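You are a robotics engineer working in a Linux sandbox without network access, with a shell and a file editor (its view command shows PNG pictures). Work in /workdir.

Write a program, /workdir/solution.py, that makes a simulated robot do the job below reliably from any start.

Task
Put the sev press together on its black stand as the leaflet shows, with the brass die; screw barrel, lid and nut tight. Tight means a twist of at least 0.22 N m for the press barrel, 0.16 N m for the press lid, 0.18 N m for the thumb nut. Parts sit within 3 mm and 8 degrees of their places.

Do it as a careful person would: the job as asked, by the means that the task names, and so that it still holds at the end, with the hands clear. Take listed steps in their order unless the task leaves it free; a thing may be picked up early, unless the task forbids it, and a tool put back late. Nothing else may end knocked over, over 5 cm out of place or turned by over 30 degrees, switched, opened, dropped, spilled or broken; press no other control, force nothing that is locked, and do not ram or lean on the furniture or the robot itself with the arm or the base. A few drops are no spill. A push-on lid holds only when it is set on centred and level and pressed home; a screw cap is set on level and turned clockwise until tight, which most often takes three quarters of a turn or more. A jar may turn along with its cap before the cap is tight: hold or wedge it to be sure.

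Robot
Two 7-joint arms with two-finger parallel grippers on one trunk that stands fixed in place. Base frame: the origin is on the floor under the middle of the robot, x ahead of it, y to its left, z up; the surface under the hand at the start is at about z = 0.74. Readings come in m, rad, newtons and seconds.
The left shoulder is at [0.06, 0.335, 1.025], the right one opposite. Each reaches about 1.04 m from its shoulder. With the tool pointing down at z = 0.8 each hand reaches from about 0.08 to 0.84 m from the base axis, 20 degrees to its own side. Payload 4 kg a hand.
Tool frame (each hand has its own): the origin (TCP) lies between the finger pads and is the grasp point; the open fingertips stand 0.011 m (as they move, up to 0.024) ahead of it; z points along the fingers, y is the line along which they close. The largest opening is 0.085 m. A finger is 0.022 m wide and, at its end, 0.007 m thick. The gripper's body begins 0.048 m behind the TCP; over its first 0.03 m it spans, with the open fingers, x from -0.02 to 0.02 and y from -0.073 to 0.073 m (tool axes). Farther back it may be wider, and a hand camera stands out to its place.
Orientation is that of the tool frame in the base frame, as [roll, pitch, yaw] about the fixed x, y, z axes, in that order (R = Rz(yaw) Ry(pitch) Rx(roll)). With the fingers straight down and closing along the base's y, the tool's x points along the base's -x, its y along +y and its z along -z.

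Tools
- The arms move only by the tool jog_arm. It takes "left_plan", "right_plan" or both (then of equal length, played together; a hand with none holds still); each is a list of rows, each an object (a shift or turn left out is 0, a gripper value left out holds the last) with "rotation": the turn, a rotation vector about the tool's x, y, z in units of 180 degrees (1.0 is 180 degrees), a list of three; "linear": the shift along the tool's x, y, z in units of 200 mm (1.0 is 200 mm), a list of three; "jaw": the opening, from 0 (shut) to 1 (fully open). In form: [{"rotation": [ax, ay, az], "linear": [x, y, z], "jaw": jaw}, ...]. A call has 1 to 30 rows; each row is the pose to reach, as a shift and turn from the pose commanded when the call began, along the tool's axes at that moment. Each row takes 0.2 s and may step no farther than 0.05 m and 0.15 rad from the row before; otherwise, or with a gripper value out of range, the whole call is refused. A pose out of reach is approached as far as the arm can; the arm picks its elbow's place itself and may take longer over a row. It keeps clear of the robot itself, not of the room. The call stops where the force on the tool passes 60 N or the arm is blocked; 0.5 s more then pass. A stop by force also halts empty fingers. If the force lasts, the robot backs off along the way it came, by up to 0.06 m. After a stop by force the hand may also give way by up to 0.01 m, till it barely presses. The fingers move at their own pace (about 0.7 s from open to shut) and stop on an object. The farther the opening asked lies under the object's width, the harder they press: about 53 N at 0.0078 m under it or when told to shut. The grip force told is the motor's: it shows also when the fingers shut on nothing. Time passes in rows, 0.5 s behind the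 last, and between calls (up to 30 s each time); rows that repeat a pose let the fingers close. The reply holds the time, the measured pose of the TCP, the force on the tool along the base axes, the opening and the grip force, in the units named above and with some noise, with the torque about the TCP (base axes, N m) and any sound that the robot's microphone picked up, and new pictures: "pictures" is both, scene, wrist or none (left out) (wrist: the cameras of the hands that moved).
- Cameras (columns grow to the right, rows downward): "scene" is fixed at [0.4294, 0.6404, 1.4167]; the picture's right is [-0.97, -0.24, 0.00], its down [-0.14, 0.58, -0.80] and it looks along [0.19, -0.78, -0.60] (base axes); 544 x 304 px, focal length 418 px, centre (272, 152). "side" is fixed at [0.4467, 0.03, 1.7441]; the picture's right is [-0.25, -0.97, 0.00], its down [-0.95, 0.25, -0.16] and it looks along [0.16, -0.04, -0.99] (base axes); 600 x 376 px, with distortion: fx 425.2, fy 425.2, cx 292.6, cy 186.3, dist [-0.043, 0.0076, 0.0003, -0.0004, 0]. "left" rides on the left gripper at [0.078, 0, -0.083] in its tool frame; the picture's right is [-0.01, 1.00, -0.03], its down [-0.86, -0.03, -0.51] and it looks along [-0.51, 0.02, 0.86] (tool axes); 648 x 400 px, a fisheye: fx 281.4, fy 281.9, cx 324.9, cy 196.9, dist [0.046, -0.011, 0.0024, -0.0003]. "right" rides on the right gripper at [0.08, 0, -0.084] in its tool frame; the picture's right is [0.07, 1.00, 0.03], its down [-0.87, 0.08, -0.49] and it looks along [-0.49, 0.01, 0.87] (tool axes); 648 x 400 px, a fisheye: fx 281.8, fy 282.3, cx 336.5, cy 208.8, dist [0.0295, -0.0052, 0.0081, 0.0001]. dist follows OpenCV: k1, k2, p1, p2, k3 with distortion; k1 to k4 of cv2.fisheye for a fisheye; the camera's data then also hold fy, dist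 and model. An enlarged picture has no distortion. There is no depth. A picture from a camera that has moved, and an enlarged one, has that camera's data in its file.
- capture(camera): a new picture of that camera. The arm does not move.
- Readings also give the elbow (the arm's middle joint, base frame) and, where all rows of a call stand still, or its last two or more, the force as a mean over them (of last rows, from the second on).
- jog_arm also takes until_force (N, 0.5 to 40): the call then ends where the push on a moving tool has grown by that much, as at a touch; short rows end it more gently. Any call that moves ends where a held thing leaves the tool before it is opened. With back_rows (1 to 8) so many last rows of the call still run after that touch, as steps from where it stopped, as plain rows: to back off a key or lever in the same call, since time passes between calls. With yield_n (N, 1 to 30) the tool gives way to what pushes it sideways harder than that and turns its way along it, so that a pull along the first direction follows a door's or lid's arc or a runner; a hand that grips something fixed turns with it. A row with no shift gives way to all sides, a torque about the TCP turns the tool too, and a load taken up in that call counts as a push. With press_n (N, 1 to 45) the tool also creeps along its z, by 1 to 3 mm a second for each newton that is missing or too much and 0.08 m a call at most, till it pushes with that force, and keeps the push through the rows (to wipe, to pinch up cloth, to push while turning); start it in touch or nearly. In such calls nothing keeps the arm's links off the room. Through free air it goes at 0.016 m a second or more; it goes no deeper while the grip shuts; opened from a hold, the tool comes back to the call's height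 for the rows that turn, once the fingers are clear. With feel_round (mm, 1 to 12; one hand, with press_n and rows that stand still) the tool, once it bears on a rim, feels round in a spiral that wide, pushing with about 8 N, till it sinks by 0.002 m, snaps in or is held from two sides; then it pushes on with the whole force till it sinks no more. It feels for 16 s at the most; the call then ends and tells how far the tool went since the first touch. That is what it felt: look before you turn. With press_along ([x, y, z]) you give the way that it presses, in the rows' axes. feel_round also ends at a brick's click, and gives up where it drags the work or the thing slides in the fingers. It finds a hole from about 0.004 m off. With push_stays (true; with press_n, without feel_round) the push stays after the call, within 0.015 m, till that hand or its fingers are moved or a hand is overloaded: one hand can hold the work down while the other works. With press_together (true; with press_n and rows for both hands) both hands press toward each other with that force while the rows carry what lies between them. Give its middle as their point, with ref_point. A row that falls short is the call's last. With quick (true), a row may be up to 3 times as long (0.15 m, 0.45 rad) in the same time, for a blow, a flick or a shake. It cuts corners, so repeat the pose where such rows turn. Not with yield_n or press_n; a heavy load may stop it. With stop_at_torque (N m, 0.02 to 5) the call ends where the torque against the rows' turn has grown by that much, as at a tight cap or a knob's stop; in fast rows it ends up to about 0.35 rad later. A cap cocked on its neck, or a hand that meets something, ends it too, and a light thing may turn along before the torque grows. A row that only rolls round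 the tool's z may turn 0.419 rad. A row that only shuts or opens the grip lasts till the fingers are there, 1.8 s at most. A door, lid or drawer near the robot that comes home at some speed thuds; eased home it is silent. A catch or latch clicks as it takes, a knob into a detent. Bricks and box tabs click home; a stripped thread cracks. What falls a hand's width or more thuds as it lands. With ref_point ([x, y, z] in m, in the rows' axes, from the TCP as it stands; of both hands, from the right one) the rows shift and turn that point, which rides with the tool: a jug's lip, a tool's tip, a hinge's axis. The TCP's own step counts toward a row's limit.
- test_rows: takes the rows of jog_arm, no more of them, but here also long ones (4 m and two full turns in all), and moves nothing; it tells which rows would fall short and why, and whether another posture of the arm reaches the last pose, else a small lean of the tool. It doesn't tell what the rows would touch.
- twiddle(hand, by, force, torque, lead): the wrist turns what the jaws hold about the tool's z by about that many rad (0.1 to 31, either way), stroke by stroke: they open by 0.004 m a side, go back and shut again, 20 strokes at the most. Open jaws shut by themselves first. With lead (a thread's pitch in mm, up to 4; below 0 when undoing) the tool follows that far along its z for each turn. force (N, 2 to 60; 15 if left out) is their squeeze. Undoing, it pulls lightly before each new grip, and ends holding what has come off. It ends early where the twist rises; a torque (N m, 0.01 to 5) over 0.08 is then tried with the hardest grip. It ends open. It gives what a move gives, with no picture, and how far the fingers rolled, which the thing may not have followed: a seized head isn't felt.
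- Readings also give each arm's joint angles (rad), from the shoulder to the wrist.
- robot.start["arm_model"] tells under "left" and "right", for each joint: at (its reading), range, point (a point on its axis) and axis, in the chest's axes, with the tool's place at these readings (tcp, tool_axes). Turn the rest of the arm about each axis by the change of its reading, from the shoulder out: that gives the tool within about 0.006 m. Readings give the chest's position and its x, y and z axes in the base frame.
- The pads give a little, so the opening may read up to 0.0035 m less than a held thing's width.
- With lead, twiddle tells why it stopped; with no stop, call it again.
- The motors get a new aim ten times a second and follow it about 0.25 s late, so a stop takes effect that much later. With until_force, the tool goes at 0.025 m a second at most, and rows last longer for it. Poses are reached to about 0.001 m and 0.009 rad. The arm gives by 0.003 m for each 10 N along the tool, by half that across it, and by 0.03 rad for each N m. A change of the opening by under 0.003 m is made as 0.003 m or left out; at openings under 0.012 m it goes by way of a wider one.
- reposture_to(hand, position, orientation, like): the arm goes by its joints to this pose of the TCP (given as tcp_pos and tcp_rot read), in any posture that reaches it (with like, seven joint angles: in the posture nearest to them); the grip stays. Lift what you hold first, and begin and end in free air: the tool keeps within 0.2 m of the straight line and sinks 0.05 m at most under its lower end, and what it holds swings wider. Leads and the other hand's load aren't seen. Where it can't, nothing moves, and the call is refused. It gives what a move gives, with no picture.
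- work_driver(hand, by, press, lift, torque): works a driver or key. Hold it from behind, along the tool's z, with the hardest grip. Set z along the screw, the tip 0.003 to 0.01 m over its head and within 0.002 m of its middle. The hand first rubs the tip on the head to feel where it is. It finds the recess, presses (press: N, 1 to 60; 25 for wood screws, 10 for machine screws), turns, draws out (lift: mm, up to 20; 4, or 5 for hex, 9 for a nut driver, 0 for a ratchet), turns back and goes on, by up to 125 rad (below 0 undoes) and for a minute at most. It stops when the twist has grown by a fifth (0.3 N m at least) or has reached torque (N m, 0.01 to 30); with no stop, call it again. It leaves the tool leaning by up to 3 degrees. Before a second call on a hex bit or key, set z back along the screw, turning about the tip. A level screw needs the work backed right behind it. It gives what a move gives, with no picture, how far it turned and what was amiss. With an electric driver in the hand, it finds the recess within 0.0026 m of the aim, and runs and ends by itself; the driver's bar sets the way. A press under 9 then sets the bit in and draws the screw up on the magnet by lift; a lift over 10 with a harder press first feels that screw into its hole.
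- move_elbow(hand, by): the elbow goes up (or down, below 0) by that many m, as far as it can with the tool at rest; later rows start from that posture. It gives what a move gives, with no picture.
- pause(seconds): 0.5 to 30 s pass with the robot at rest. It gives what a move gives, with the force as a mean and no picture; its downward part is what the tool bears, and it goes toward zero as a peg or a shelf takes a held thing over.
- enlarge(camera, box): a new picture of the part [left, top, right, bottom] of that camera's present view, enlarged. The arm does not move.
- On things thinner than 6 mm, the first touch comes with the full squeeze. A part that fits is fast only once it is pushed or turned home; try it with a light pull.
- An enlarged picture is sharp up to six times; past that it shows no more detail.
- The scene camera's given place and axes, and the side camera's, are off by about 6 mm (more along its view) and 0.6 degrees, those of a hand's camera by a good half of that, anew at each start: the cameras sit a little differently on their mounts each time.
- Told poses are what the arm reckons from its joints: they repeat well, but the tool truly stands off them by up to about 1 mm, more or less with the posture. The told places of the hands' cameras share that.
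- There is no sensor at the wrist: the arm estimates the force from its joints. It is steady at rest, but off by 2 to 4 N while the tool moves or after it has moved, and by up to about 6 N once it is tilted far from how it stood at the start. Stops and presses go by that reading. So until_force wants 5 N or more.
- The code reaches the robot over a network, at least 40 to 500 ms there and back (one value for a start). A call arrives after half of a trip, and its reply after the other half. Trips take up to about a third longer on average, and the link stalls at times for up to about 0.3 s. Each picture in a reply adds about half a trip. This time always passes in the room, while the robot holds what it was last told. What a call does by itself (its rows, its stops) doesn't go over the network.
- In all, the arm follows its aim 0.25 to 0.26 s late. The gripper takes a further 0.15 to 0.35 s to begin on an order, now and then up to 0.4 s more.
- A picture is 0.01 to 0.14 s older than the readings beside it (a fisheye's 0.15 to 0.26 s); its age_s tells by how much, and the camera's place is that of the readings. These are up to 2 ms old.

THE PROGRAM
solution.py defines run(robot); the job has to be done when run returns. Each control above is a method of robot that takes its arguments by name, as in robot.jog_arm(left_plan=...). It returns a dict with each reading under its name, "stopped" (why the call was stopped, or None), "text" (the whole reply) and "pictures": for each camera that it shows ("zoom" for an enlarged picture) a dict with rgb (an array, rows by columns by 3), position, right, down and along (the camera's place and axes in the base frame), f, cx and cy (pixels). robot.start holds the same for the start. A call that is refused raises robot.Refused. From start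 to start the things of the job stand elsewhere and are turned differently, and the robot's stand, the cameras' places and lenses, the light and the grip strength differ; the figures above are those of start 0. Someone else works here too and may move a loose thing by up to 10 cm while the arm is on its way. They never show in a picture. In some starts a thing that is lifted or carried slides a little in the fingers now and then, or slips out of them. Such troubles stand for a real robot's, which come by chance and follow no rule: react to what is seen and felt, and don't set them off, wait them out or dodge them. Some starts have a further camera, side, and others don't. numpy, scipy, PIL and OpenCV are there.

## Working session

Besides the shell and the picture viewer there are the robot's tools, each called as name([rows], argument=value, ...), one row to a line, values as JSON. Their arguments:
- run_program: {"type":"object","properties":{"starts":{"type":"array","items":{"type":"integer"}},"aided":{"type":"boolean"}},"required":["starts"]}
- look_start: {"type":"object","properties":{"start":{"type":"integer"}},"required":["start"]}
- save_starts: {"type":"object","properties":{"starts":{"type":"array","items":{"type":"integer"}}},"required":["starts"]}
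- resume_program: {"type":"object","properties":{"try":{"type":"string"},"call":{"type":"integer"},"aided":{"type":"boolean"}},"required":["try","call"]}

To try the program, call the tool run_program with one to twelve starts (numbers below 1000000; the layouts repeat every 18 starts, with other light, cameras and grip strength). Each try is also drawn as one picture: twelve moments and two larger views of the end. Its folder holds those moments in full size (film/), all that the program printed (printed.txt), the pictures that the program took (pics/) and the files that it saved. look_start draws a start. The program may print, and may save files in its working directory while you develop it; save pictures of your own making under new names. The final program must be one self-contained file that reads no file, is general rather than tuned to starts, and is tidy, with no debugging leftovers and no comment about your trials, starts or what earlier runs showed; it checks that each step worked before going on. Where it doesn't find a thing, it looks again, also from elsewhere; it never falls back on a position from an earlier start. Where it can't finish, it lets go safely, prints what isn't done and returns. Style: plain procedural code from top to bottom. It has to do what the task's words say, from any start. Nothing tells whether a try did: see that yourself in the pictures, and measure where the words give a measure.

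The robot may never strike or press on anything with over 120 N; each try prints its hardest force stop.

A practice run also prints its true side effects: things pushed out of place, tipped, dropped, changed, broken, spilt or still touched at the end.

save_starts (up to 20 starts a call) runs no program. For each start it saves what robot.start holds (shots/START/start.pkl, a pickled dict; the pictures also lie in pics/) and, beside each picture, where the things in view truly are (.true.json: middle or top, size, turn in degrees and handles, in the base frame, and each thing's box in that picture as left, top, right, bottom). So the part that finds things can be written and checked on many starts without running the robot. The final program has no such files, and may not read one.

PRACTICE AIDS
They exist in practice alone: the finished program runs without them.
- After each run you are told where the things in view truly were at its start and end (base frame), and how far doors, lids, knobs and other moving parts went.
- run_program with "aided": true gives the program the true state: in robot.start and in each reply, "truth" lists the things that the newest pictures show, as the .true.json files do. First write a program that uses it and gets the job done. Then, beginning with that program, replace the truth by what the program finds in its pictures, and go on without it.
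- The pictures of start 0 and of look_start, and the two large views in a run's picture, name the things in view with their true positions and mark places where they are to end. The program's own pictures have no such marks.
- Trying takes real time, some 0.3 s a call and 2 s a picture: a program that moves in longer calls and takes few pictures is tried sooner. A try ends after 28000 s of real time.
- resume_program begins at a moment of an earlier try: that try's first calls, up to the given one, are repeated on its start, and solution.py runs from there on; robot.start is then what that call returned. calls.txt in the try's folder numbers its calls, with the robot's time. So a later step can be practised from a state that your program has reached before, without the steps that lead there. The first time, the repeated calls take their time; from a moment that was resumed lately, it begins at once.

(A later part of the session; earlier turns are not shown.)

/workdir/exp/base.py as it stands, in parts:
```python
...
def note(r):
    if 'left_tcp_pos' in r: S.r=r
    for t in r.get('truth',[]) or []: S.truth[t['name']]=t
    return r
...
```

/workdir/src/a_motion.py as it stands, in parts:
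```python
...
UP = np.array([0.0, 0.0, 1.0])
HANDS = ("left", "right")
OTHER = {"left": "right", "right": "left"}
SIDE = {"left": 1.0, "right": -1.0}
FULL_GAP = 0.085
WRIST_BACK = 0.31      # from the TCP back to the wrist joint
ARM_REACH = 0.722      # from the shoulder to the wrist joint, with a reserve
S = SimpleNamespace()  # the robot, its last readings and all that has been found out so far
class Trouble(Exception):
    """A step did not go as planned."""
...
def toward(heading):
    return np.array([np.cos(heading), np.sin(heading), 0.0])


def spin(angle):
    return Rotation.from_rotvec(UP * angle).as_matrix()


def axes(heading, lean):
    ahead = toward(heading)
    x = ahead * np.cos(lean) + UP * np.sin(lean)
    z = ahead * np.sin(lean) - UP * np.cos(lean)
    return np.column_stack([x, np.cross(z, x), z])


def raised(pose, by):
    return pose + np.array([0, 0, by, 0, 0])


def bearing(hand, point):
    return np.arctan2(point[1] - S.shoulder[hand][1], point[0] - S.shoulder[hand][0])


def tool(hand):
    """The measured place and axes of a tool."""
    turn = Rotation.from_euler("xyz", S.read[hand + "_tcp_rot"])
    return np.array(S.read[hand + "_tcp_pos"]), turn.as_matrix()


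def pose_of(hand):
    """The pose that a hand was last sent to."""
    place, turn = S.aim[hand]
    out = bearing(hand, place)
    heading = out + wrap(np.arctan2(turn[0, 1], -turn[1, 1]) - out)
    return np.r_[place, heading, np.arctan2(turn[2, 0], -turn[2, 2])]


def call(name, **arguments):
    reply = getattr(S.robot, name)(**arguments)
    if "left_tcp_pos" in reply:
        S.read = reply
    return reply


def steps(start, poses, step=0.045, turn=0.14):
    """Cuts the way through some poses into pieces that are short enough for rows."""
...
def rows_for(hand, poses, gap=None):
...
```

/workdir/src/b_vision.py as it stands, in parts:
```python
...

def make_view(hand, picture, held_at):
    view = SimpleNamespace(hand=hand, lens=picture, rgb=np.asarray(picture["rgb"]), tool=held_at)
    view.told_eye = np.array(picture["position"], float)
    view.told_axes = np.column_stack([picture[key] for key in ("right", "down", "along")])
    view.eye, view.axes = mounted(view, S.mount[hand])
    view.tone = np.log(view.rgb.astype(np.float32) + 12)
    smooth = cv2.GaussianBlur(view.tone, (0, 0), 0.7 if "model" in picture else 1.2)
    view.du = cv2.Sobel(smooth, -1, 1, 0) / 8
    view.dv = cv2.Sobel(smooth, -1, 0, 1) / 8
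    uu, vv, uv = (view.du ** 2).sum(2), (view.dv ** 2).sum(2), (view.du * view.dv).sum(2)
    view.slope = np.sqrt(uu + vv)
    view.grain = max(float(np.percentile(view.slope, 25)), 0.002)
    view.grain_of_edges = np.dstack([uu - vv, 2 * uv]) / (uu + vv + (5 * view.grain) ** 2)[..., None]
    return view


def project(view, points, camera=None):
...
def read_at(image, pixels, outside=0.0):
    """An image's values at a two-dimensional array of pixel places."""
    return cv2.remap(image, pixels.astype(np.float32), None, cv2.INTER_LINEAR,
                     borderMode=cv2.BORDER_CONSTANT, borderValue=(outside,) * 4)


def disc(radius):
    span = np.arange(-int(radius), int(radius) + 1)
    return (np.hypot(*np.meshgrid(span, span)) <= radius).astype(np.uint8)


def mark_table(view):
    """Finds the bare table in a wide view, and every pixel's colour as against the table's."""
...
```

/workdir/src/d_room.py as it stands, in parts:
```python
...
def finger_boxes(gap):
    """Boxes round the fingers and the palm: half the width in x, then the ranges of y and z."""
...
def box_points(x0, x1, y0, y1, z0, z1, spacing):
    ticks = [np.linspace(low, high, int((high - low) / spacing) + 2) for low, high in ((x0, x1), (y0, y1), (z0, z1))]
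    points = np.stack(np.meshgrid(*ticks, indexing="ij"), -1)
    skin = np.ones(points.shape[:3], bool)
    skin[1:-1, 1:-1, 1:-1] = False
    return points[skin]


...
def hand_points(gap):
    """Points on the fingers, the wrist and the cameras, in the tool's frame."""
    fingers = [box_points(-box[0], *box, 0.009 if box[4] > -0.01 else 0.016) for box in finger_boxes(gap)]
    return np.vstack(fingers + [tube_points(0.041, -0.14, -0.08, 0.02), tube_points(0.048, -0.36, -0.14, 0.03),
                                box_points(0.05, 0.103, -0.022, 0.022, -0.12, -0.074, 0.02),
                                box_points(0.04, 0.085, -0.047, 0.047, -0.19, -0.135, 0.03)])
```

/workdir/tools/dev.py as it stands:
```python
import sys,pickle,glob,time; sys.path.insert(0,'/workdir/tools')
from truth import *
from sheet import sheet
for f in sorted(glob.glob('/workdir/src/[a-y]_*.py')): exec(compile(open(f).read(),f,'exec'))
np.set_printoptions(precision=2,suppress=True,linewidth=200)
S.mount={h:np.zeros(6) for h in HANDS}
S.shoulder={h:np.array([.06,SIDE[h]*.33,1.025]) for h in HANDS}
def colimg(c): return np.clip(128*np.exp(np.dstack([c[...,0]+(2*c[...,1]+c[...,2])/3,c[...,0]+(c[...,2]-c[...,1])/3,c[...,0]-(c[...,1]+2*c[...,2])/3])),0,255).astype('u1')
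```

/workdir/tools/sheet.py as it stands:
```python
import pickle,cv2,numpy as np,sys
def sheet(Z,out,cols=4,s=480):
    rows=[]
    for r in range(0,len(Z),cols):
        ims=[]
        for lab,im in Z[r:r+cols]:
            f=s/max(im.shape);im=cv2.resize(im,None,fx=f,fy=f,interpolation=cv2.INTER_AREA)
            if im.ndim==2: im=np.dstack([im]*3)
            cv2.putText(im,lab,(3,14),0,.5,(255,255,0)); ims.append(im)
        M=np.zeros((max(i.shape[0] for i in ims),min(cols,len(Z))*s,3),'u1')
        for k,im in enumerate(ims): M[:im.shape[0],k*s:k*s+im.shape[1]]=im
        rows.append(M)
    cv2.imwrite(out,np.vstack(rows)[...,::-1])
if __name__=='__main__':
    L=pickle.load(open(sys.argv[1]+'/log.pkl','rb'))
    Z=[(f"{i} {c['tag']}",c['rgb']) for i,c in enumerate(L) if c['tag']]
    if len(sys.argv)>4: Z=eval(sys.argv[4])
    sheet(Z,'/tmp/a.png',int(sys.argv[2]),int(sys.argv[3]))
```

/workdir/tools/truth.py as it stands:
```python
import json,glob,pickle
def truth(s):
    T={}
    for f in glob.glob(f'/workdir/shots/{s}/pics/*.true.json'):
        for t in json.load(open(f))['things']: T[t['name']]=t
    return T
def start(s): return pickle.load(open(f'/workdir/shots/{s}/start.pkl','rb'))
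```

View /tmp/a.png

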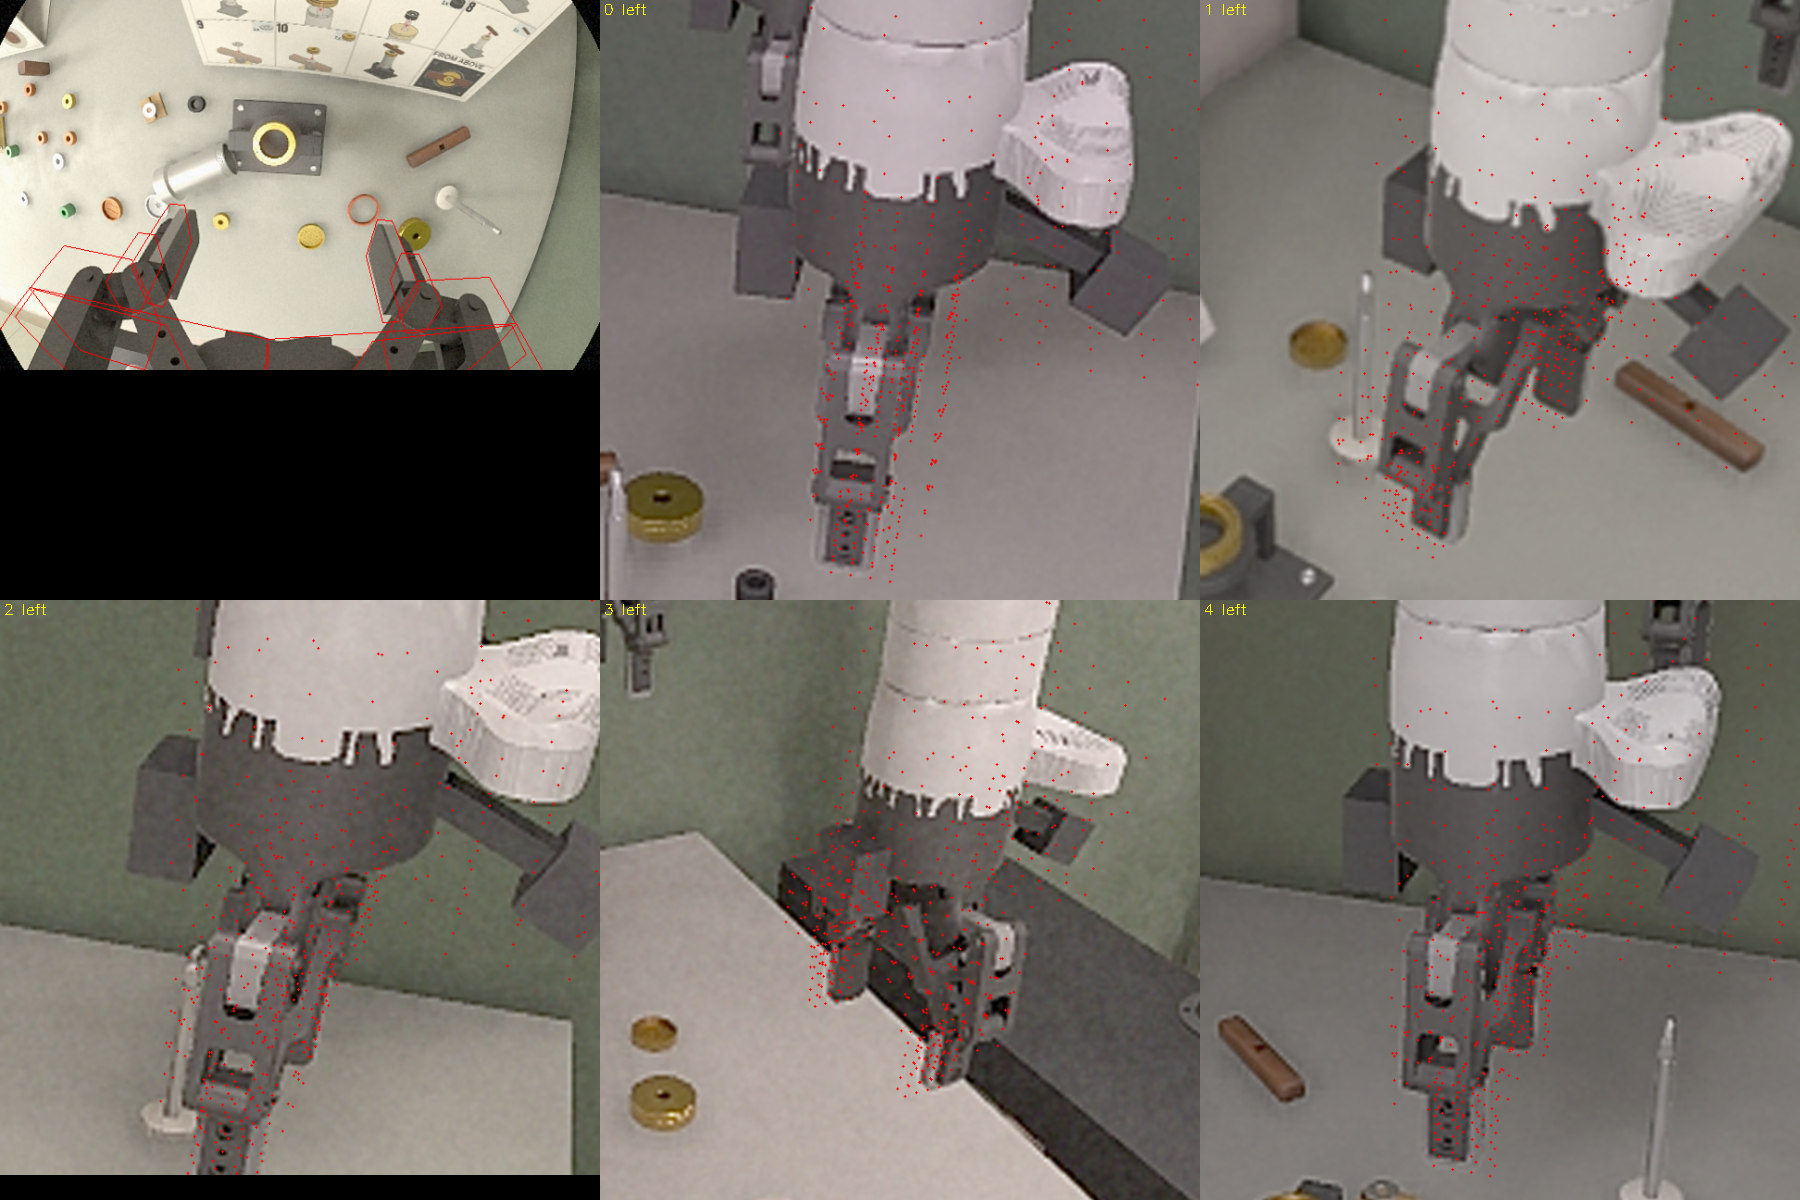

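```bash
cd /workdir && python3 - <<'E'
p='src/d_room.py'; s=open(p).read()
s=s.replace("""                                box_points(0.05, 0.103, -0.022, 0.022, -0.12, -0.074, 0.02),
""","""                                box_points(0.066, 0.105, -0.018, 0.018, -0.118, -0.075, 0.02),
                                box_points(-0.061, -0.04, -0.03, 0.03, -0.125, -0.074, 0.02),
""")
open(p,'w').write(s)
E
cat > src/c_shapes.py <<'E'


# ---------------------------------------------------------------- shapes, and fitting them to pictures
# Round things are given by their section: (radius, height above the foot) in mm.

SECTIONS = {
    "neck": [(19, -8), (27, -8), (27, 3), (23.3, 3), (23.3, 0), (19, 0)],
    "die": [(0, 0), (22.5, 0), (22.5, 11), (19.5, 11), (19.5, 3), (0, 3)],
    "ring": [(23.5, 0), (27, 0), (27, 8), (23.5, 8)],
    "barrel": [(28, 0), (31, 0), (31, 24), (25.5, 28), (25.5, 119), (22.5, 119), (22.5, 19), (28, 19)],
    "plunger": [(0, 0), (21.5, 0), (21.5, 10), (6, 10), (6, 125), (4, 127), (4, 155), (3, 156), (0, 156)],
    "stud": [(0, 143), (4, 143), (4, 155), (3, 156), (0, 156)],
    "lid": [(26, 0), (29.5, 0), (29.5, 18), (6.8, 18), (6.8, 12), (26, 12)],
    "buffer": [(7.5, 0), (13, 0), (13, 14), (7.5, 14)],
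    "washer": [(4.75, 0), (12, 0), (12, 2), (4.75, 2)],
    "nut": [(4.5, 0), (13.7, 0), (13.7, 12), (4.5, 12)],
}
# Square things are given by level rectangles: (half length, half width, height above the foot) in mm.
RECTANGLES = {
    "handle": [(60, 11, 14), (4.7, 4.7, 18)],
    "plate": [(54, 69, 8)],
}


def outline(name, eye):
    """Points on those edges of a thing that show from the eye, and the edges' directions (its own frame)."""
    points, directions = [], []
    for length, width, height in RECTANGLES.get(name, []):
        corners = np.array([[length, width, height], [-length, width, height],
                            [-length, -width, height], [length, -width, height]]) / 1000
        for start, end in zip(corners, np.roll(corners, 1, 0)):
            share = np.linspace(0.15, 0.85, 10 + int(np.linalg.norm(end - start) / 0.005))[:, None]
            points.append(start + share * (end - start))
            directions.append((end - start) / np.linalg.norm(end - start) + 0 * share)
    if points:
        return np.vstack(points), np.vstack(directions)
    section = np.array(SECTIONS[name]) / 1000
    for (radius, height), (next_radius, next_height) in zip(section, np.roll(section, -1, 0)):
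        if radius == 0:
            continue
        angle = np.linspace(0, 2 * np.pi, 24 + int(radius * 1200), endpoint=False)
        points.append(np.column_stack([radius * np.cos(angle), radius * np.sin(angle), height + 0 * angle]))
        directions.append(np.column_stack([-np.sin(angle), np.cos(angle), 0 * angle]))
        if radius == next_radius and next_height > height + 0.01 and np.hypot(*eye[:2]) > max(2 * radius, 0.3 * abs(eye[2])):
            for sign in (1, -1):
                side = toward(np.arctan2(eye[1], eye[0]) + sign * np.arccos(radius / np.hypot(*eye[:2])))
                heights = np.arange(height + 0.002, next_height - 0.001, 0.003)[:, None]
                points.append(radius * side + heights * UP)
                directions.append(UP + 0 * heights)
    points, directions = np.vstack(points), np.vstack(directions)
    solid = cv2.fillPoly(np.zeros((900, 200), np.uint8), [np.round(section * 5000 + [0, 50]).astype(np.int32)], 255)
    rays = (eye - points) / np.linalg.norm(eye - points, axis=1)[:, None]
    ways = points[:, None] + rays[:, None] * np.geomspace(0.001, 0.16, 48)[:, None]
    cells = np.dstack([np.hypot(ways[..., 0], ways[..., 1]), ways[..., 2]]) * 5000 + [0, 50]
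    shown = read_at(cv2.erode(solid, None), cells).max(1) < 128
    return points[shown], directions[shown]


def outline_in(view, name, place, turn):
    """A thing's outline in a view: points in its own frame, their pixels, and the edges' normals there."""
    own, directions = outline(name, turn.T @ (view.eye - place))
    pixels = project(view, place + own @ turn.T)
    along = project(view, place + (own + directions * 1e-4) @ turn.T) - pixels
    normals = along[:, ::-1] * [1, -1] / (np.linalg.norm(along, axis=1)[:, None] + 1e-12)
    clear = read_at(view.clear, pixels[None])[0] > 0.5
    return own[clear], pixels[clear], normals[clear]


def edge_scores(view, name, place, turn, shifts, blur=0.0):
    """How well a thing's outline lies on the edges of a view (0 to 1), for each of some shifts."""
    own, _, normals = outline_in(view, name, place, turn)
    if len(own) < 12:
        return np.zeros(len(shifts))
    size = round(blur * view.lens["f"] / np.linalg.norm(place - view.eye))
    if size not in view.edges:
        view.edges[size] = cv2.GaussianBlur(view.edges[0], (0, 0), size)
    seen = read_at(view.edges[size], project(view, place + own @ turn.T + np.asarray(shifts)[:, None]))
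    doubled = np.column_stack([normals[:, 0] ** 2 - normals[:, 1] ** 2, 2 * normals[:, 0] * normals[:, 1]])
    return (seen * doubled).sum(2).mean(1)


def level_shifts(reach, spacing):
    ticks = np.arange(-round(reach / spacing), round(reach / spacing) + 1) * spacing
    return np.array([[x, y, 0] for x in ticks for y in ticks if np.hypot(x, y) <= reach * 1.01])


def nearest_edges(view, name, place, turn, window):
    """For each point of an outline, the strongest edge close by: point, pixel, normal and weight (1/px)."""
    own, pixels, normals = outline_in(view, name, place, turn)
    if not len(own):
        return own, pixels, normals, np.zeros(0)
    per_metre = view.lens["f"] / np.linalg.norm(place + own @ turn.T - view.eye, axis=1)
    share = np.linspace(-1, 1, 41)
    probes = pixels[:, None] + normals[:, None] * (np.maximum(window * per_metre, 1.5)[:, None] * share)[..., None]
    across = read_at(view.du, probes) * normals[:, None, :1] + read_at(view.dv, probes) * normals[:, None, 1:]
    strength = np.linalg.norm(across, axis=2) / view.grain
    peaks = (strength == ndimage.maximum_filter1d(strength, 3, axis=1)) & (abs(share) < 1)
    merit = peaks * strength / (strength + 8) * np.exp(-share ** 2)
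    rows, best = np.arange(len(own)), merit.argmax(1)
    weights = np.clip((strength * peaks)[rows, best] / 6 - 0.3, 0, 1)
    return own, probes[rows, best], normals, weights / np.maximum(per_metre * window / 4, 0.3)


def fit_shape(views, name, place, turn, slack, windows=(0.002, 0.001, 0.0006)):
    """Fits a thing's place and axes to the edges; slack is how far each shift and turn may well be off."""
    middle = np.array([0, 0, np.mean([row[-1] for row in {**SECTIONS, **RECTANGLES}[name]]) / 1000])

    def moved(change):
        new_turn = Rotation.from_rotvec(change[3:] * slack[3:]).as_matrix() @ turn
        return place + change[:3] * slack[:3] + (turn - new_turn) @ middle, new_turn

    def misfit(change, found):
        new_place, new_turn = moved(change)
        return np.concatenate([((project(view, new_place + own @ new_turn.T) - pixels) * normals).sum(1) * weights
                               for view, (own, pixels, normals, weights) in zip(views, found)] + [change] * 4)

    change = np.zeros(6)
    for window in windows:
        found = [nearest_edges(view, name, *moved(change), window) for view in views]
        change = least_squares(misfit, change, loss="cauchy", args=(found,), max_nfev=15).x
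    score = np.mean([edge_scores(view, name, *moved(change), [np.zeros(3)]) for view in views])
    return (*moved(change), score)


def locate(views, name, place, turn, reach, slack, twists=(0,)):
    """Searches round a place for a thing and fits it. Returns its place, its axes and the fit's score."""
    spacing = max(reach / 10, 0.0004)
    shifts = level_shifts(reach, spacing)
    middle = turn[:, 2] * (SECTIONS[name][-1][1] if name in SECTIONS else 0) / 2000
    tries = [(place + middle - spin(twist) @ middle, spin(twist) @ turn) for twist in twists]
    scores = np.array([sum(edge_scores(view, name, *start, shifts, spacing / 2) for view in views) for start in tries])
    which, shift = np.unravel_index(scores.argmax(), scores.shape)
    return fit_shape(views, name, tries[which][0] + shifts[shift], tries[which][1], np.array(slack),
                     (spacing + 0.0008, 0.001, 0.0006))
E
python3 - <<'E'
p='/workdir/src/b_vision.py'; s=open(p).read()
s=s.replace("def make_view(hand, picture, held_at):","def make_view(hand, picture, held_at, gap):")
s=s.replace("""    view.grain_of_edges = np.dstack([uu - vv, 2 * uv]) / (uu + vv + (5 * view.grain) ** 2)[..., None]
""","""    view.edges = {0: np.dstack([uu - vv, 2 * uv]) / (uu + vv + (5 * view.grain) ** 2)[..., None]}
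    view.clear = np.ones_like(view.slope)
    for box in finger_boxes(gap):
        corners = project(view, held_at[0] + box_points(-box[0], *box, 0.02) @ held_at[1].T)
        cv2.fillConvexPoly(view.clear, cv2.convexHull(np.clip(corners, -9000, 9000).astype(np.int32)), 0)
""")
open(p,'w').write(s)
E
cat >> tools/dev.py <<'E'
def V(c): return make_view(c.get('hand') or c['cam'],c,c['tool'],c.get('gap',.085))
def draw(v,name,place,turn,im=None,col=(0,255,0)):
    im=(v.rgb**.7*5.3).clip(0,255).astype('u1') if im is None else im
    for q in outline_in(v,name,place,turn)[1]: cv2.circle(im,tuple(np.round(q*16).astype(int).tolist()),20,col,-1,cv2.LINE_AA,4)
    return im
I3=np.eye(3)
E
cat > /tmp/t2.py <<'E'
exec(open('tools/dev.py').read())
L=pickle.load(open('runs/005_start0/log.pkl','rb')); T=truth(0)
S.mount['right']=np.array([-3.1,-1.6,5,0,4,-7])*1e-3
Z=[]
flat=[.003,.003,.002,1e-3,1e-3,.1]
for i,n,tn in ((1,'neck',0),(4,'neck',0),(2,'plate',0),(22,'ring','sealing ring'),(24,'handle','press handle'),(26,'lid','press lid'),(28,'buffer','rubber buffer'),(30,'plunger','press plunger'),(31,'plunger','press plunger'),(33,'die','fine sev die'),(35,'nut','thumb nut'),(41,'barrel','press barrel')):
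    v=V(L[i]); R=I3
    if not tn: P=np.array([.692,-.06,.819 if n=='neck' else .74]); R=spin(-.11)
    else: P=np.r_[T[tn]['centre'][:2],T[tn]['foot_top_z'][0]]; R=spin(np.radians(T[tn]['yaw']))
    tw=(0,)
    if n=='barrel': R=spin(np.radians(156))@Rotation.from_euler('y',1.62).as_matrix(); P=np.array(T[tn]['centre'])-R[:,2]*.0595; tw=np.arange(-.2,.2,.03)
    t=time.time(); p,r,sc=locate([v],n,P,R,.008,flat,tw); print(n,(p-P)*1e3,round(sc,2),round(time.time()-t,2),v.grain)
    Z.append((n,draw(v,n,p,r)))
sheet(Z,'/tmp/a.png',4,490)
E
python3 /tmp/t2.py
```

```text
neck [ 0.26  0.85 -2.71] 0.74 0.03 0.011285033077001572
neck [-0.16  0.91 -0.8 ] 0.6 0.03 0.010673644952476025
plate [ 1.29  1.32 -1.44] 0.72 0.02 0.007457836996763945
ring [-0.21  0.47 -2.64] 0.81 0.02 0.00735264178365469
handle [-0.34 -0.06 -0.77] 0.86 0.02 0.008058279752731323
lid [ 0.25  0.37 -1.37] 0.76 0.02 0.00814230740070343
buffer [-0.47  0.86 -3.51] 0.48 0.02 0.007267067674547434
plunger [-0.62 -0.09 -0.6 ] 0.56 0.03 0.005364334676414728
plunger [0.42 0.31 3.19] 0.81 0.02 0.005627025850117207
die [-0.74 -0.33  1.72] 0.67 0.02 0.005841810721904039
nut [-1.23 -1.37 -0.41] 0.54 0.02 0.004757360089570284
barrel [ 1.57 -2.35  0.77] 0.47 0.1 0.004164989106357098
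```

View /tmp/a.png

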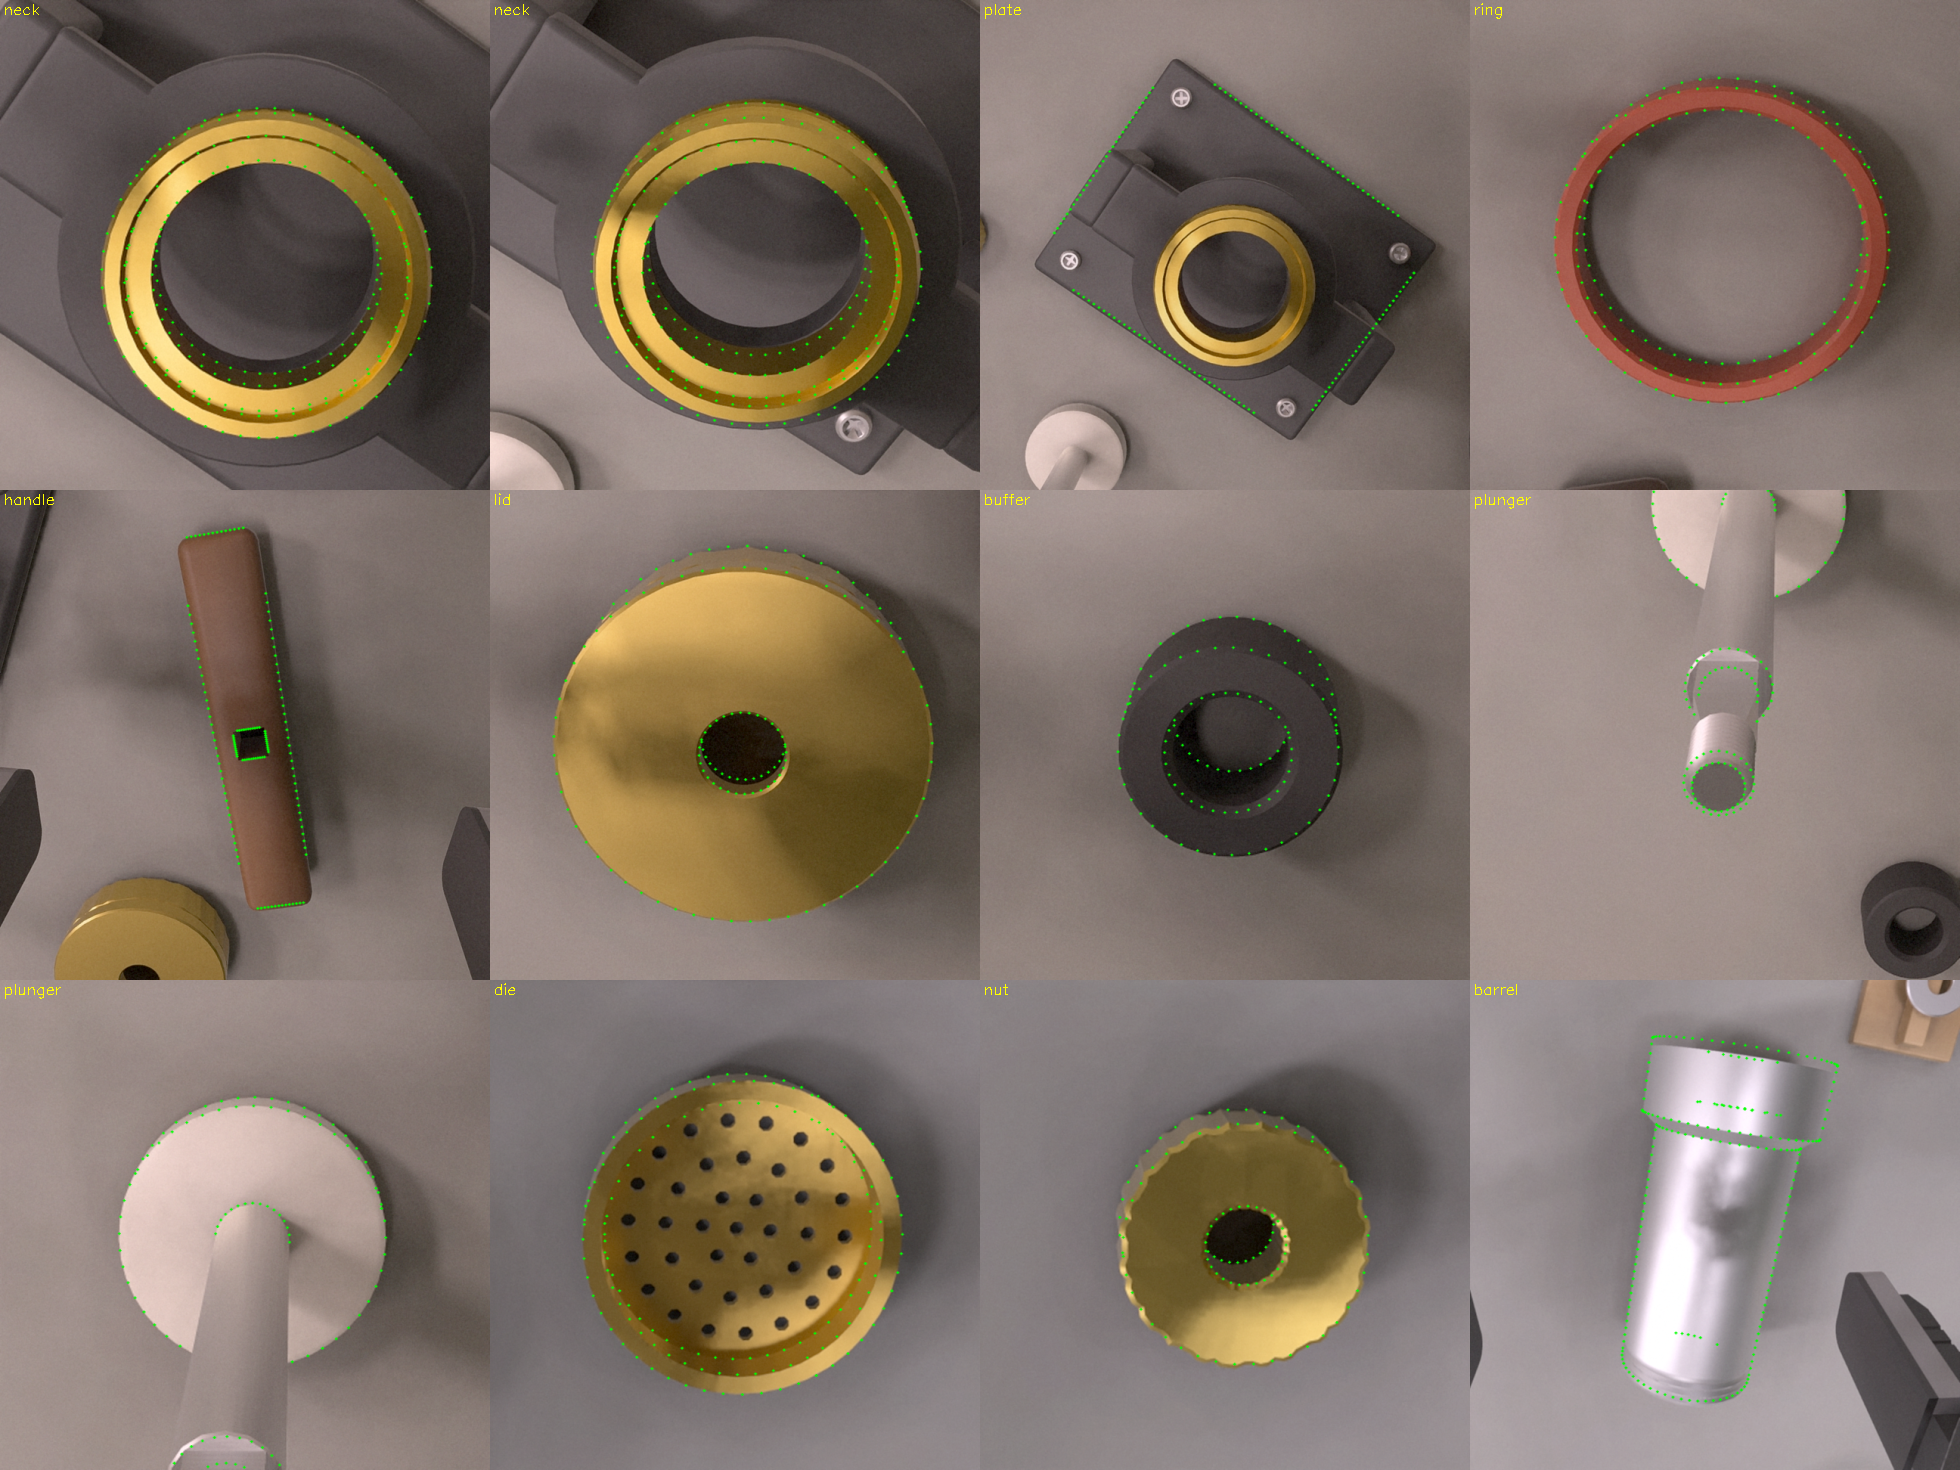

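```bash
cd /workdir && cat >> src/a_motion.py <<'E'


def play(ways, gap=None, **options):
    """Plays lists of row poses, one for each hand that moves, and ends at the first stop."""
    count = max(len(way) for way in ways.values())
    for first in range(0, count, 30):
        last = min(first + 30, count)
        parts = {hand: [way[min(k, len(way) - 1)] for k in range(first, last)] for hand, way in ways.items()}
        plans = {hand + "_plan": rows_for(hand, part, gap) for hand, part in parts.items()}
        reply = call("jog_arm", **plans, **{**options, **({"pictures": "none"} if last < count else {})})
        for hand, part in parts.items():
            S.aim[hand] = (part[-1][:3], axes(*part[-1][3:]))
            if reply["stopped"] or "press_n" in options:
                S.aim[hand] = tool(hand)
        if reply["stopped"]:
            break
    return reply


def move(hand, *poses, gap=None, step=0.045, turn=0.14, **options):
    return play({hand: steps(pose_of(hand), poses, step, turn)}, gap, **options)


def gap_of(hand):
    return S.read[hand + "_finger_gap"]


def grip(hand, gap):
    call("jog_arm", **{hand + "_plan": [{"jaw": float(np.clip(gap / FULL_GAP, 0, 1))}]})
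    return gap_of(hand)
E
cat >> src/b_vision.py <<'E'


def wide_view(hand, reply):
    S.wide[hand] = make_view(hand, reply["pictures"][hand], tool(hand), gap_of(hand))
    return S.wide[hand]


def close_view(hand, point, radius):
    """An enlarged picture of what lies round a point."""
    wide, (place, turn) = S.wide[hand], tool(hand)
    as_then = wide.tool[0] + wide.tool[1] @ turn.T @ (point - place)
    half = min(radius / np.linalg.norm(as_then - wide.eye) * wide.lens["f"], 190)
    middle = np.clip(project(wide, as_then), half, np.array(wide.rgb.shape[1::-1]) - half)
    reply = call("enlarge", camera=hand, box=[int(value) for value in np.r_[middle - half, middle + half]])
    return make_view(hand, reply["pictures"]["zoom"], tool(hand), gap_of(hand))
E
sed -i 's/np.geomspace(0.001, 0.16, 48)/np.arange(0.001, 0.12, 0.001)/' src/c_shapes.py
cat > src/e_find.py <<'E'


# ---------------------------------------------------------------- finding things

CELL = 0.002
CORNER = np.array([0.1, -0.7])
GRID = np.dstack([*np.meshgrid(CORNER[0] + CELL * np.arange(520), CORNER[1] + CELL * np.arange(760), indexing="ij"),
                  np.zeros((520, 760))])


def survey(shift=(0.0, 0.0)):
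    """Both hands look down on the table from four places each."""
    views = []
    for x, y in ((0.48, 0.39), (0.69, 0.38), (0.69, 0.17), (0.48, 0.17)):
        ways = {}
        for hand, across in zip(HANDS, (y, y - 0.42)):
            pose = np.array([x + shift[0], across + shift[1], S.table + 0.31, 0, 0.4])
            ways[hand] = steps(pose_of(hand), [pose, pose])
        reply = play(ways, FULL_GAP, pictures="wrist")
        if reply["stopped"]:
            raise Trouble("the arms were stopped while looking: " + reply["stopped"])
        views += [wide_view(hand, reply) for hand in HANDS]
    for view in views:
        mark_table(view)
    return views


def from_above(views, rate, height):
    """A map of the table with a rating of the colours seen at some height, steep views counting most."""
    total, weights = 0, 1e-9
    points = GRID + UP * (S.table + height)
    for view in views:
        pixels = project(view, points)
        steep = (view.eye[2] - points[..., 2]) / np.linalg.norm(view.eye - points, axis=2)
        weight = read_at(view.clear, pixels) * steep ** 12
        total, weights = total + weight * read_at(rate(view), pixels), weights + weight
    return (total / weights).astype(np.float32)


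def peaks(image, apart, count):
    """The places of the highest peaks of a map."""
    rows, columns = np.nonzero((image == cv2.dilate(image, disc(apart / CELL))) & (image > 0.02))
    order = np.argsort(-image[rows, columns])[:count]
    return GRID[rows[order], columns[order]] + UP * S.table


def steepest(views, point, count):
    """The views that look most nearly straight down on a point, with no finger in the way."""
    patch = point + level_shifts(0.02, 0.01)[None]
    clear = [view for view in views if read_at(view.clear, project(view, patch)).mean() > 0.9]
    return sorted(clear, key=lambda view: np.linalg.norm(view.eye - point))[:count]


def ramp(value, low, high):
    return np.clip((value - low) / (high - low), 0, 1)


def black(view):
    light, red, yellow = cv2.split(view.colour)
    return ramp(light, -0.3, -0.55) * ramp(np.hypot(red, yellow), 0.35, 0.2)


def find_stand(views):
    """The middle of the stand's neck and the heading of the stand's long side, or None."""
    dark = from_above(views, black, 0.008)
    rating = 1.8 * cv2.blur(dark, (55, 55)) - 1.8 * cv2.blur(dark, (95, 95))
    found = []
    for spot in peaks(rating, 0.06, 3):
        near = steepest(views, spot + UP * NECK, 4)
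        if len(near) > 1:
            found += [locate(near, "neck", spot + UP * (NECK + rise), np.eye(3), 0.018, LOOSE) + (near,)
                      for rise in (-0.012, -0.006, 0, 0.006, 0.012)]
    if not found:
        return None
    neck, _, score, near = max(found, key=lambda fit: fit[2])
    _, turn, plate_score = locate(near, "plate", neck - UP * NECK, np.eye(3), 0.01, LOOSE, np.arange(-1.57, 1.57, 0.04))
    note("stand", neck, score, plate_score)
    return (neck, np.arctan2(turn[1, 1], turn[0, 1])) if min(score, plate_score) > 0.3 else None
E
python3 - <<'E'
p='/workdir/src/c_shapes.py'; s=open(p).read()
s=s.replace('''

def outline(name, eye):''','''NECK = 0.079   # from the table up to the ledge in the neck
LOOSE = [0.004, 0.004, 0.004, 0.001, 0.001, 0.05]


def outline(name, eye):''')
open(p,'w').write(s)
E
echo 'def note(*a): print(*a)' >> tools/dev.py
cat > /tmp/t2.py <<'E'
exec(open('tools/dev.py').read())
St=pickle.load(open('tools/stands.pkl','rb'))
C={}
for s in range(12):
    T=truth(s); S.table=.74
    vs=[V(c) for c in pickle.load(open(f'runs/018_start{s}/log.pkl','rb'))]
    for v in vs: mark_table(v)
    t=time.time(); n,a=find_stand(vs); print(s,(n-np.r_[St[s][:2],T['press lid']['foot_top_z'][0]+.079])*1e3,np.degrees(a).round(1),round(time.time()-t,1))
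    for n,r in (('fine sev die',.015),('press lid',.02),('thumb nut',.009),('sealing ring',.025),('ribbon die',.015),('rubber buffer',.01),('press handle',.007),('press plunger',.015),('star die',.013),('steel washer',.008),('washer rest',.017),('narrow spacer',.009),('wide spacer',.009),('press barrel',.015)):
        if n not in T: continue
        P=np.r_[T[n]['centre'][:2],T[n]['foot_top_z'][1]]
        if n in('press plunger','washer rest'): P[2]=T[n]['foot_top_z'][0]+.007
        for v in steepest(vs,P,2):
            u=project(v,P+np.array([[toward(a)*r for a in np.arange(0,6.28,.2)]])); C.setdefault(n,[]).append(np.median(read_at(v.colour,u)[0],0))
for n,c in C.items(): c=np.array(c); print(n.ljust(15),*[np.percentile(c[:,k],[0,10,50,90,100]) for k in range(3)])
E
python3 /tmp/t2.py
```

```text
stand [ 0.69 -0.06  0.82] 0.7149565657025164 0.7744304516001823
0 [ 7.37 -2.03  5.41] 83.3 1.9
stand [0.67 0.06 0.82] 0.7159225150873763 0.6836526892424195
1 [-8.26 -6.41 -0.91] 90.5 1.9
stand [0.68 0.03 0.81] 0.6789637734440177 0.6006316352058431
2 [ 7.44 -0.93 -3.31] 94.7 2.0
stand [0.66 0.   0.81] 0.802733535120973 0.6964895111108401
3 [-2.08 -8.71 -5.59] 88.5 1.7
stand [0.63 0.1  0.81] 0.7974917154653582 0.6819363024758496
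4 [-1.15  2.05 -0.95] 88.4 1.9
stand [ 0.69 -0.01  0.8 ] 0.7145245354896762 0.5891279147413773
5 [-0.67 -3.56 -9.06] 90.6 1.9
stand [0.7  0.06 0.81] 0.7247596409977677 0.6212012340273807
6 [ 4.33 -1.79 -7.21] 94.6 1.7
stand [0.64 0.   0.82] 0.762756966542699 0.7133267048290882
7 [ 1.86  2.91 -2.07] 91.2 2.1
stand [0.74 0.01 0.82] 0.7680379355992558 0.7047324831960955
8 [ 1.88  0.09 -3.73] 93.6 2.1
stand [0.68 0.06 0.81] 0.7704904875590566 0.6773687101923738
9 [-1.76 -3.62 -1.35] 86.4 1.8
stand [0.7  0.06 0.82] 0.7516990627966623 0.6742755590680283
10 [0.39 4.96 1.38] 87.3 1.8
stand [0.68 0.1  0.81] 0.7991698923774326 0.7354642049238941
11 [ 3.55 -2.23 -5.72] 95.9 1.8
fine sev die    [-0.81 -0.67 -0.14  0.26  0.4 ] [-0.06  0.09  0.19  0.24  0.29] [0.26 0.48 0.66 0.88 0.93]
press lid       [-0.46 -0.34 -0.01  0.34  0.51] [-0.06  0.    0.19  0.24  0.3 ] [0.35 0.43 0.71 0.81 0.94]
thumb nut       [-0.74 -0.52 -0.08  0.3   0.53] [-0.05 -0.02  0.16  0.23  0.27] [0.02 0.12 0.55 0.75 0.8 ]
sealing ring    [-0.59 -0.42 -0.29 -0.14 -0.08] [0.02 0.09 0.26 0.5  0.57] [-0.01 -0.    0.03  0.08  0.11]
ribbon die      [-0.81 -0.54 -0.26  0.03  0.14] [0.12 0.21 0.46 0.53 0.57] [0.14 0.2  0.3  0.51 0.54]
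rubber buffer   [-1.1  -1.07 -0.89 -0.61 -0.38] [-0.01 -0.    0.01  0.03  0.04] [-0.06 -0.04 -0.02 -0.    0.01]
press handle    [-0.83 -0.77 -0.6  -0.4  -0.28] [0.16 0.19 0.24 0.31 0.35] [0.04 0.06 0.11 0.17 0.2 ]
press plunger   [0.02 0.12 0.27 0.36 0.39] [-0.    0.01  0.02  0.04  0.04] [-0.04 -0.01  0.01  0.03  0.05]
star die        [0.   0.16 0.3  0.52 0.64] [-0.05 -0.02 -0.    0.02  0.02] [-0.1  -0.08 -0.05 -0.03  0.01]
steel washer    [-0.34 -0.2   0.01  0.32  0.67] [-0.01  0.01  0.03  0.11  0.13] [-0.09 -0.05 -0.01  0.1   0.12]
narrow spacer   [-0.41 -0.32 -0.24 -0.06  0.06] [0.23 0.39 0.43 0.49 0.49] [0.15 0.28 0.43 0.57 0.67]
wide spacer     [-0.61 -0.48 -0.32 -0.19 -0.11] [-0.5  -0.48 -0.42 -0.33 -0.23] [0.17 0.21 0.26 0.34 0.37]
press barrel    [-0.27 -0.12  0.1   0.39  0.5 ] [-0.03 -0.03  0.    0.02  0.03] [-0.07 -0.06 -0.03 -0.01  0.  ]
washer rest     [-0.4  -0.36 -0.2  -0.08 -0.06] [0.08 0.13 0.19 0.24 0.25] [0.07 0.12 0.2  0.26 0.29]
```

```bash
cd /workdir && cat >> src/a_motion.py <<'E'


def stretch(hand, pose):
    """How far the wrist joint is from the shoulder."""
    return np.linalg.norm(pose[:3] - axes(*pose[3:])[:, 2] * WRIST_BACK - S.shoulder[hand])


def within_reach(hand, pose):
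    """The pose, drawn toward the shoulder as far as needed."""
    pose = pose.copy()
    for _ in range(100):
        if stretch(hand, pose) > ARM_REACH:
            pose[:3] -= 0.004 * toward(bearing(hand, pose))
    return pose


def begin(robot):
    S.robot, S.read = robot, robot.start
    chest = np.array(robot.start["chest position"])
    S.shoulder = {hand: chest + robot.start["arm_model"][hand]["point"][1] for hand in HANDS}
    S.aim = {hand: tool(hand) for hand in HANDS}
    S.mount = {hand: np.zeros(6) for hand in HANDS}
    S.wide = {}
    S.table = 0.74


def rest_pose(hand):
    return np.array([0.42, SIDE[hand] * 0.33, 1.06, 0, 0.3])


def straighten(hand):
    pose = rest_pose(hand)
    call("reposture_to", hand=hand, position=pose[:3].tolist(), like=[0, 0.2, -0.3, 1.6, 0, 1.1, 0],
         orientation=Rotation.from_matrix(axes(*pose[3:])).as_euler("xyz").tolist())
    S.aim[hand] = (pose[:3], axes(*pose[3:]))
E
cat >> src/b_vision.py <<'E'


def viewpoint(hand, eye, heading, lean):
    """The pose that brings a hand's camera to a place, or near it."""
    wide = S.wide[hand]
    on_tool = wide.tool[1].T @ (wide.eye - wide.tool[0])
    return within_reach(hand, np.r_[eye - axes(heading, lean) @ on_tool, heading, lean])
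E
cat > exp/log.py <<'E'
import pickle,time
LOG=[]; TXT=[]
def note(*a): TXT.append(' '.join(str(np.round(x,4)) if isinstance(x,(np.ndarray,float,np.floating)) else str(x) for x in a))
def keep(v,tag,**kw):
    c=dict(v.lens); c.update(hand=v.hand,tool=v.tool,gap=gap_of(v.hand),tag=tag,**kw); LOG.append(c); return v
def dump():
    pickle.dump(LOG,open('log.pkl','wb')); open('log.txt','w').write('\n'.join(TXT)+'\n')
E
cat > exp/s2.py <<'E'
def run(robot):
    t0=time.time(); begin(robot)
    for h in HANDS: straighten(h)
    vs=survey(); T={t['name']:t for t in robot.start['truth']}
    for v in vs: keep(v,'survey')
    neck,a=find_stand(vs)
    for h in HANDS:
        move(OTHER[h],rest_pose(OTHER[h]))
        for g in (.085,.03):
            grip(h,g); p,R=tool(h); keep(close_view(h,p+R[:,2]*.005,g/2+.018),'finger')
        b=bearing(h,neck)
        for dh,lean,d,off in ((-1.5,.3,.25,0),(-.7,.7,.25,-.03),(0,.5,.33,0),(0,0.1,.24,0.0),(.7,.7,.25,-.03),(1.5,.3,.25,0)):
            P=viewpoint(h,neck+UP*d+toward(b+dh)*off,b+dh,lean); r=move(h,P,P,gap=.085)
            note(h,(tool(h)[0]-P[:3])*1e3,r[h+'_joint angles']); keep(close_view(h,neck,.042),'neck')
        if np.hypot(*(np.array(T['press plunger']['centre'])-neck)[:2])>.2:
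            for dh,lean,d,off in ((1.0,.2,.17,0.03),(0,.7,.17,-.02),(0,0.15,.16,0.04),(-1.0,.2,.17,0.03)):
                P=viewpoint(h,neck+UP*d+toward(b+dh)*off,b+dh,lean); r=move(h,P,P); keep(close_view(h,neck,.04),'neck')
            move(h,raised(P,.1))
            for n in ('fine sev die','sealing ring','press barrel','press plunger','press lid','rubber buffer','press handle','steel washer','thumb nut'):
                C=np.array(T[n]['centre'])
                if (C[1]>0)!=(h=='left') or int(C[0]*1e3)%2: continue
                b=bearing(h,C); d=.32
                for lean,off in ((.6,0),(.8,-.15)):
                    P=viewpoint(h,C*[1,1,0]+UP*(.74+d)+toward(b)*off,b,lean); move(h,P,P); keep(close_view(h,C,max(T[n]['size'])*.5+.012),n,truth=T[n])
    dump(); print(round(time.time()-t0))
E
cat src/[a-y]_*.py exp/log.py exp/s2.py > solution.py
```

```text
(no output)
```

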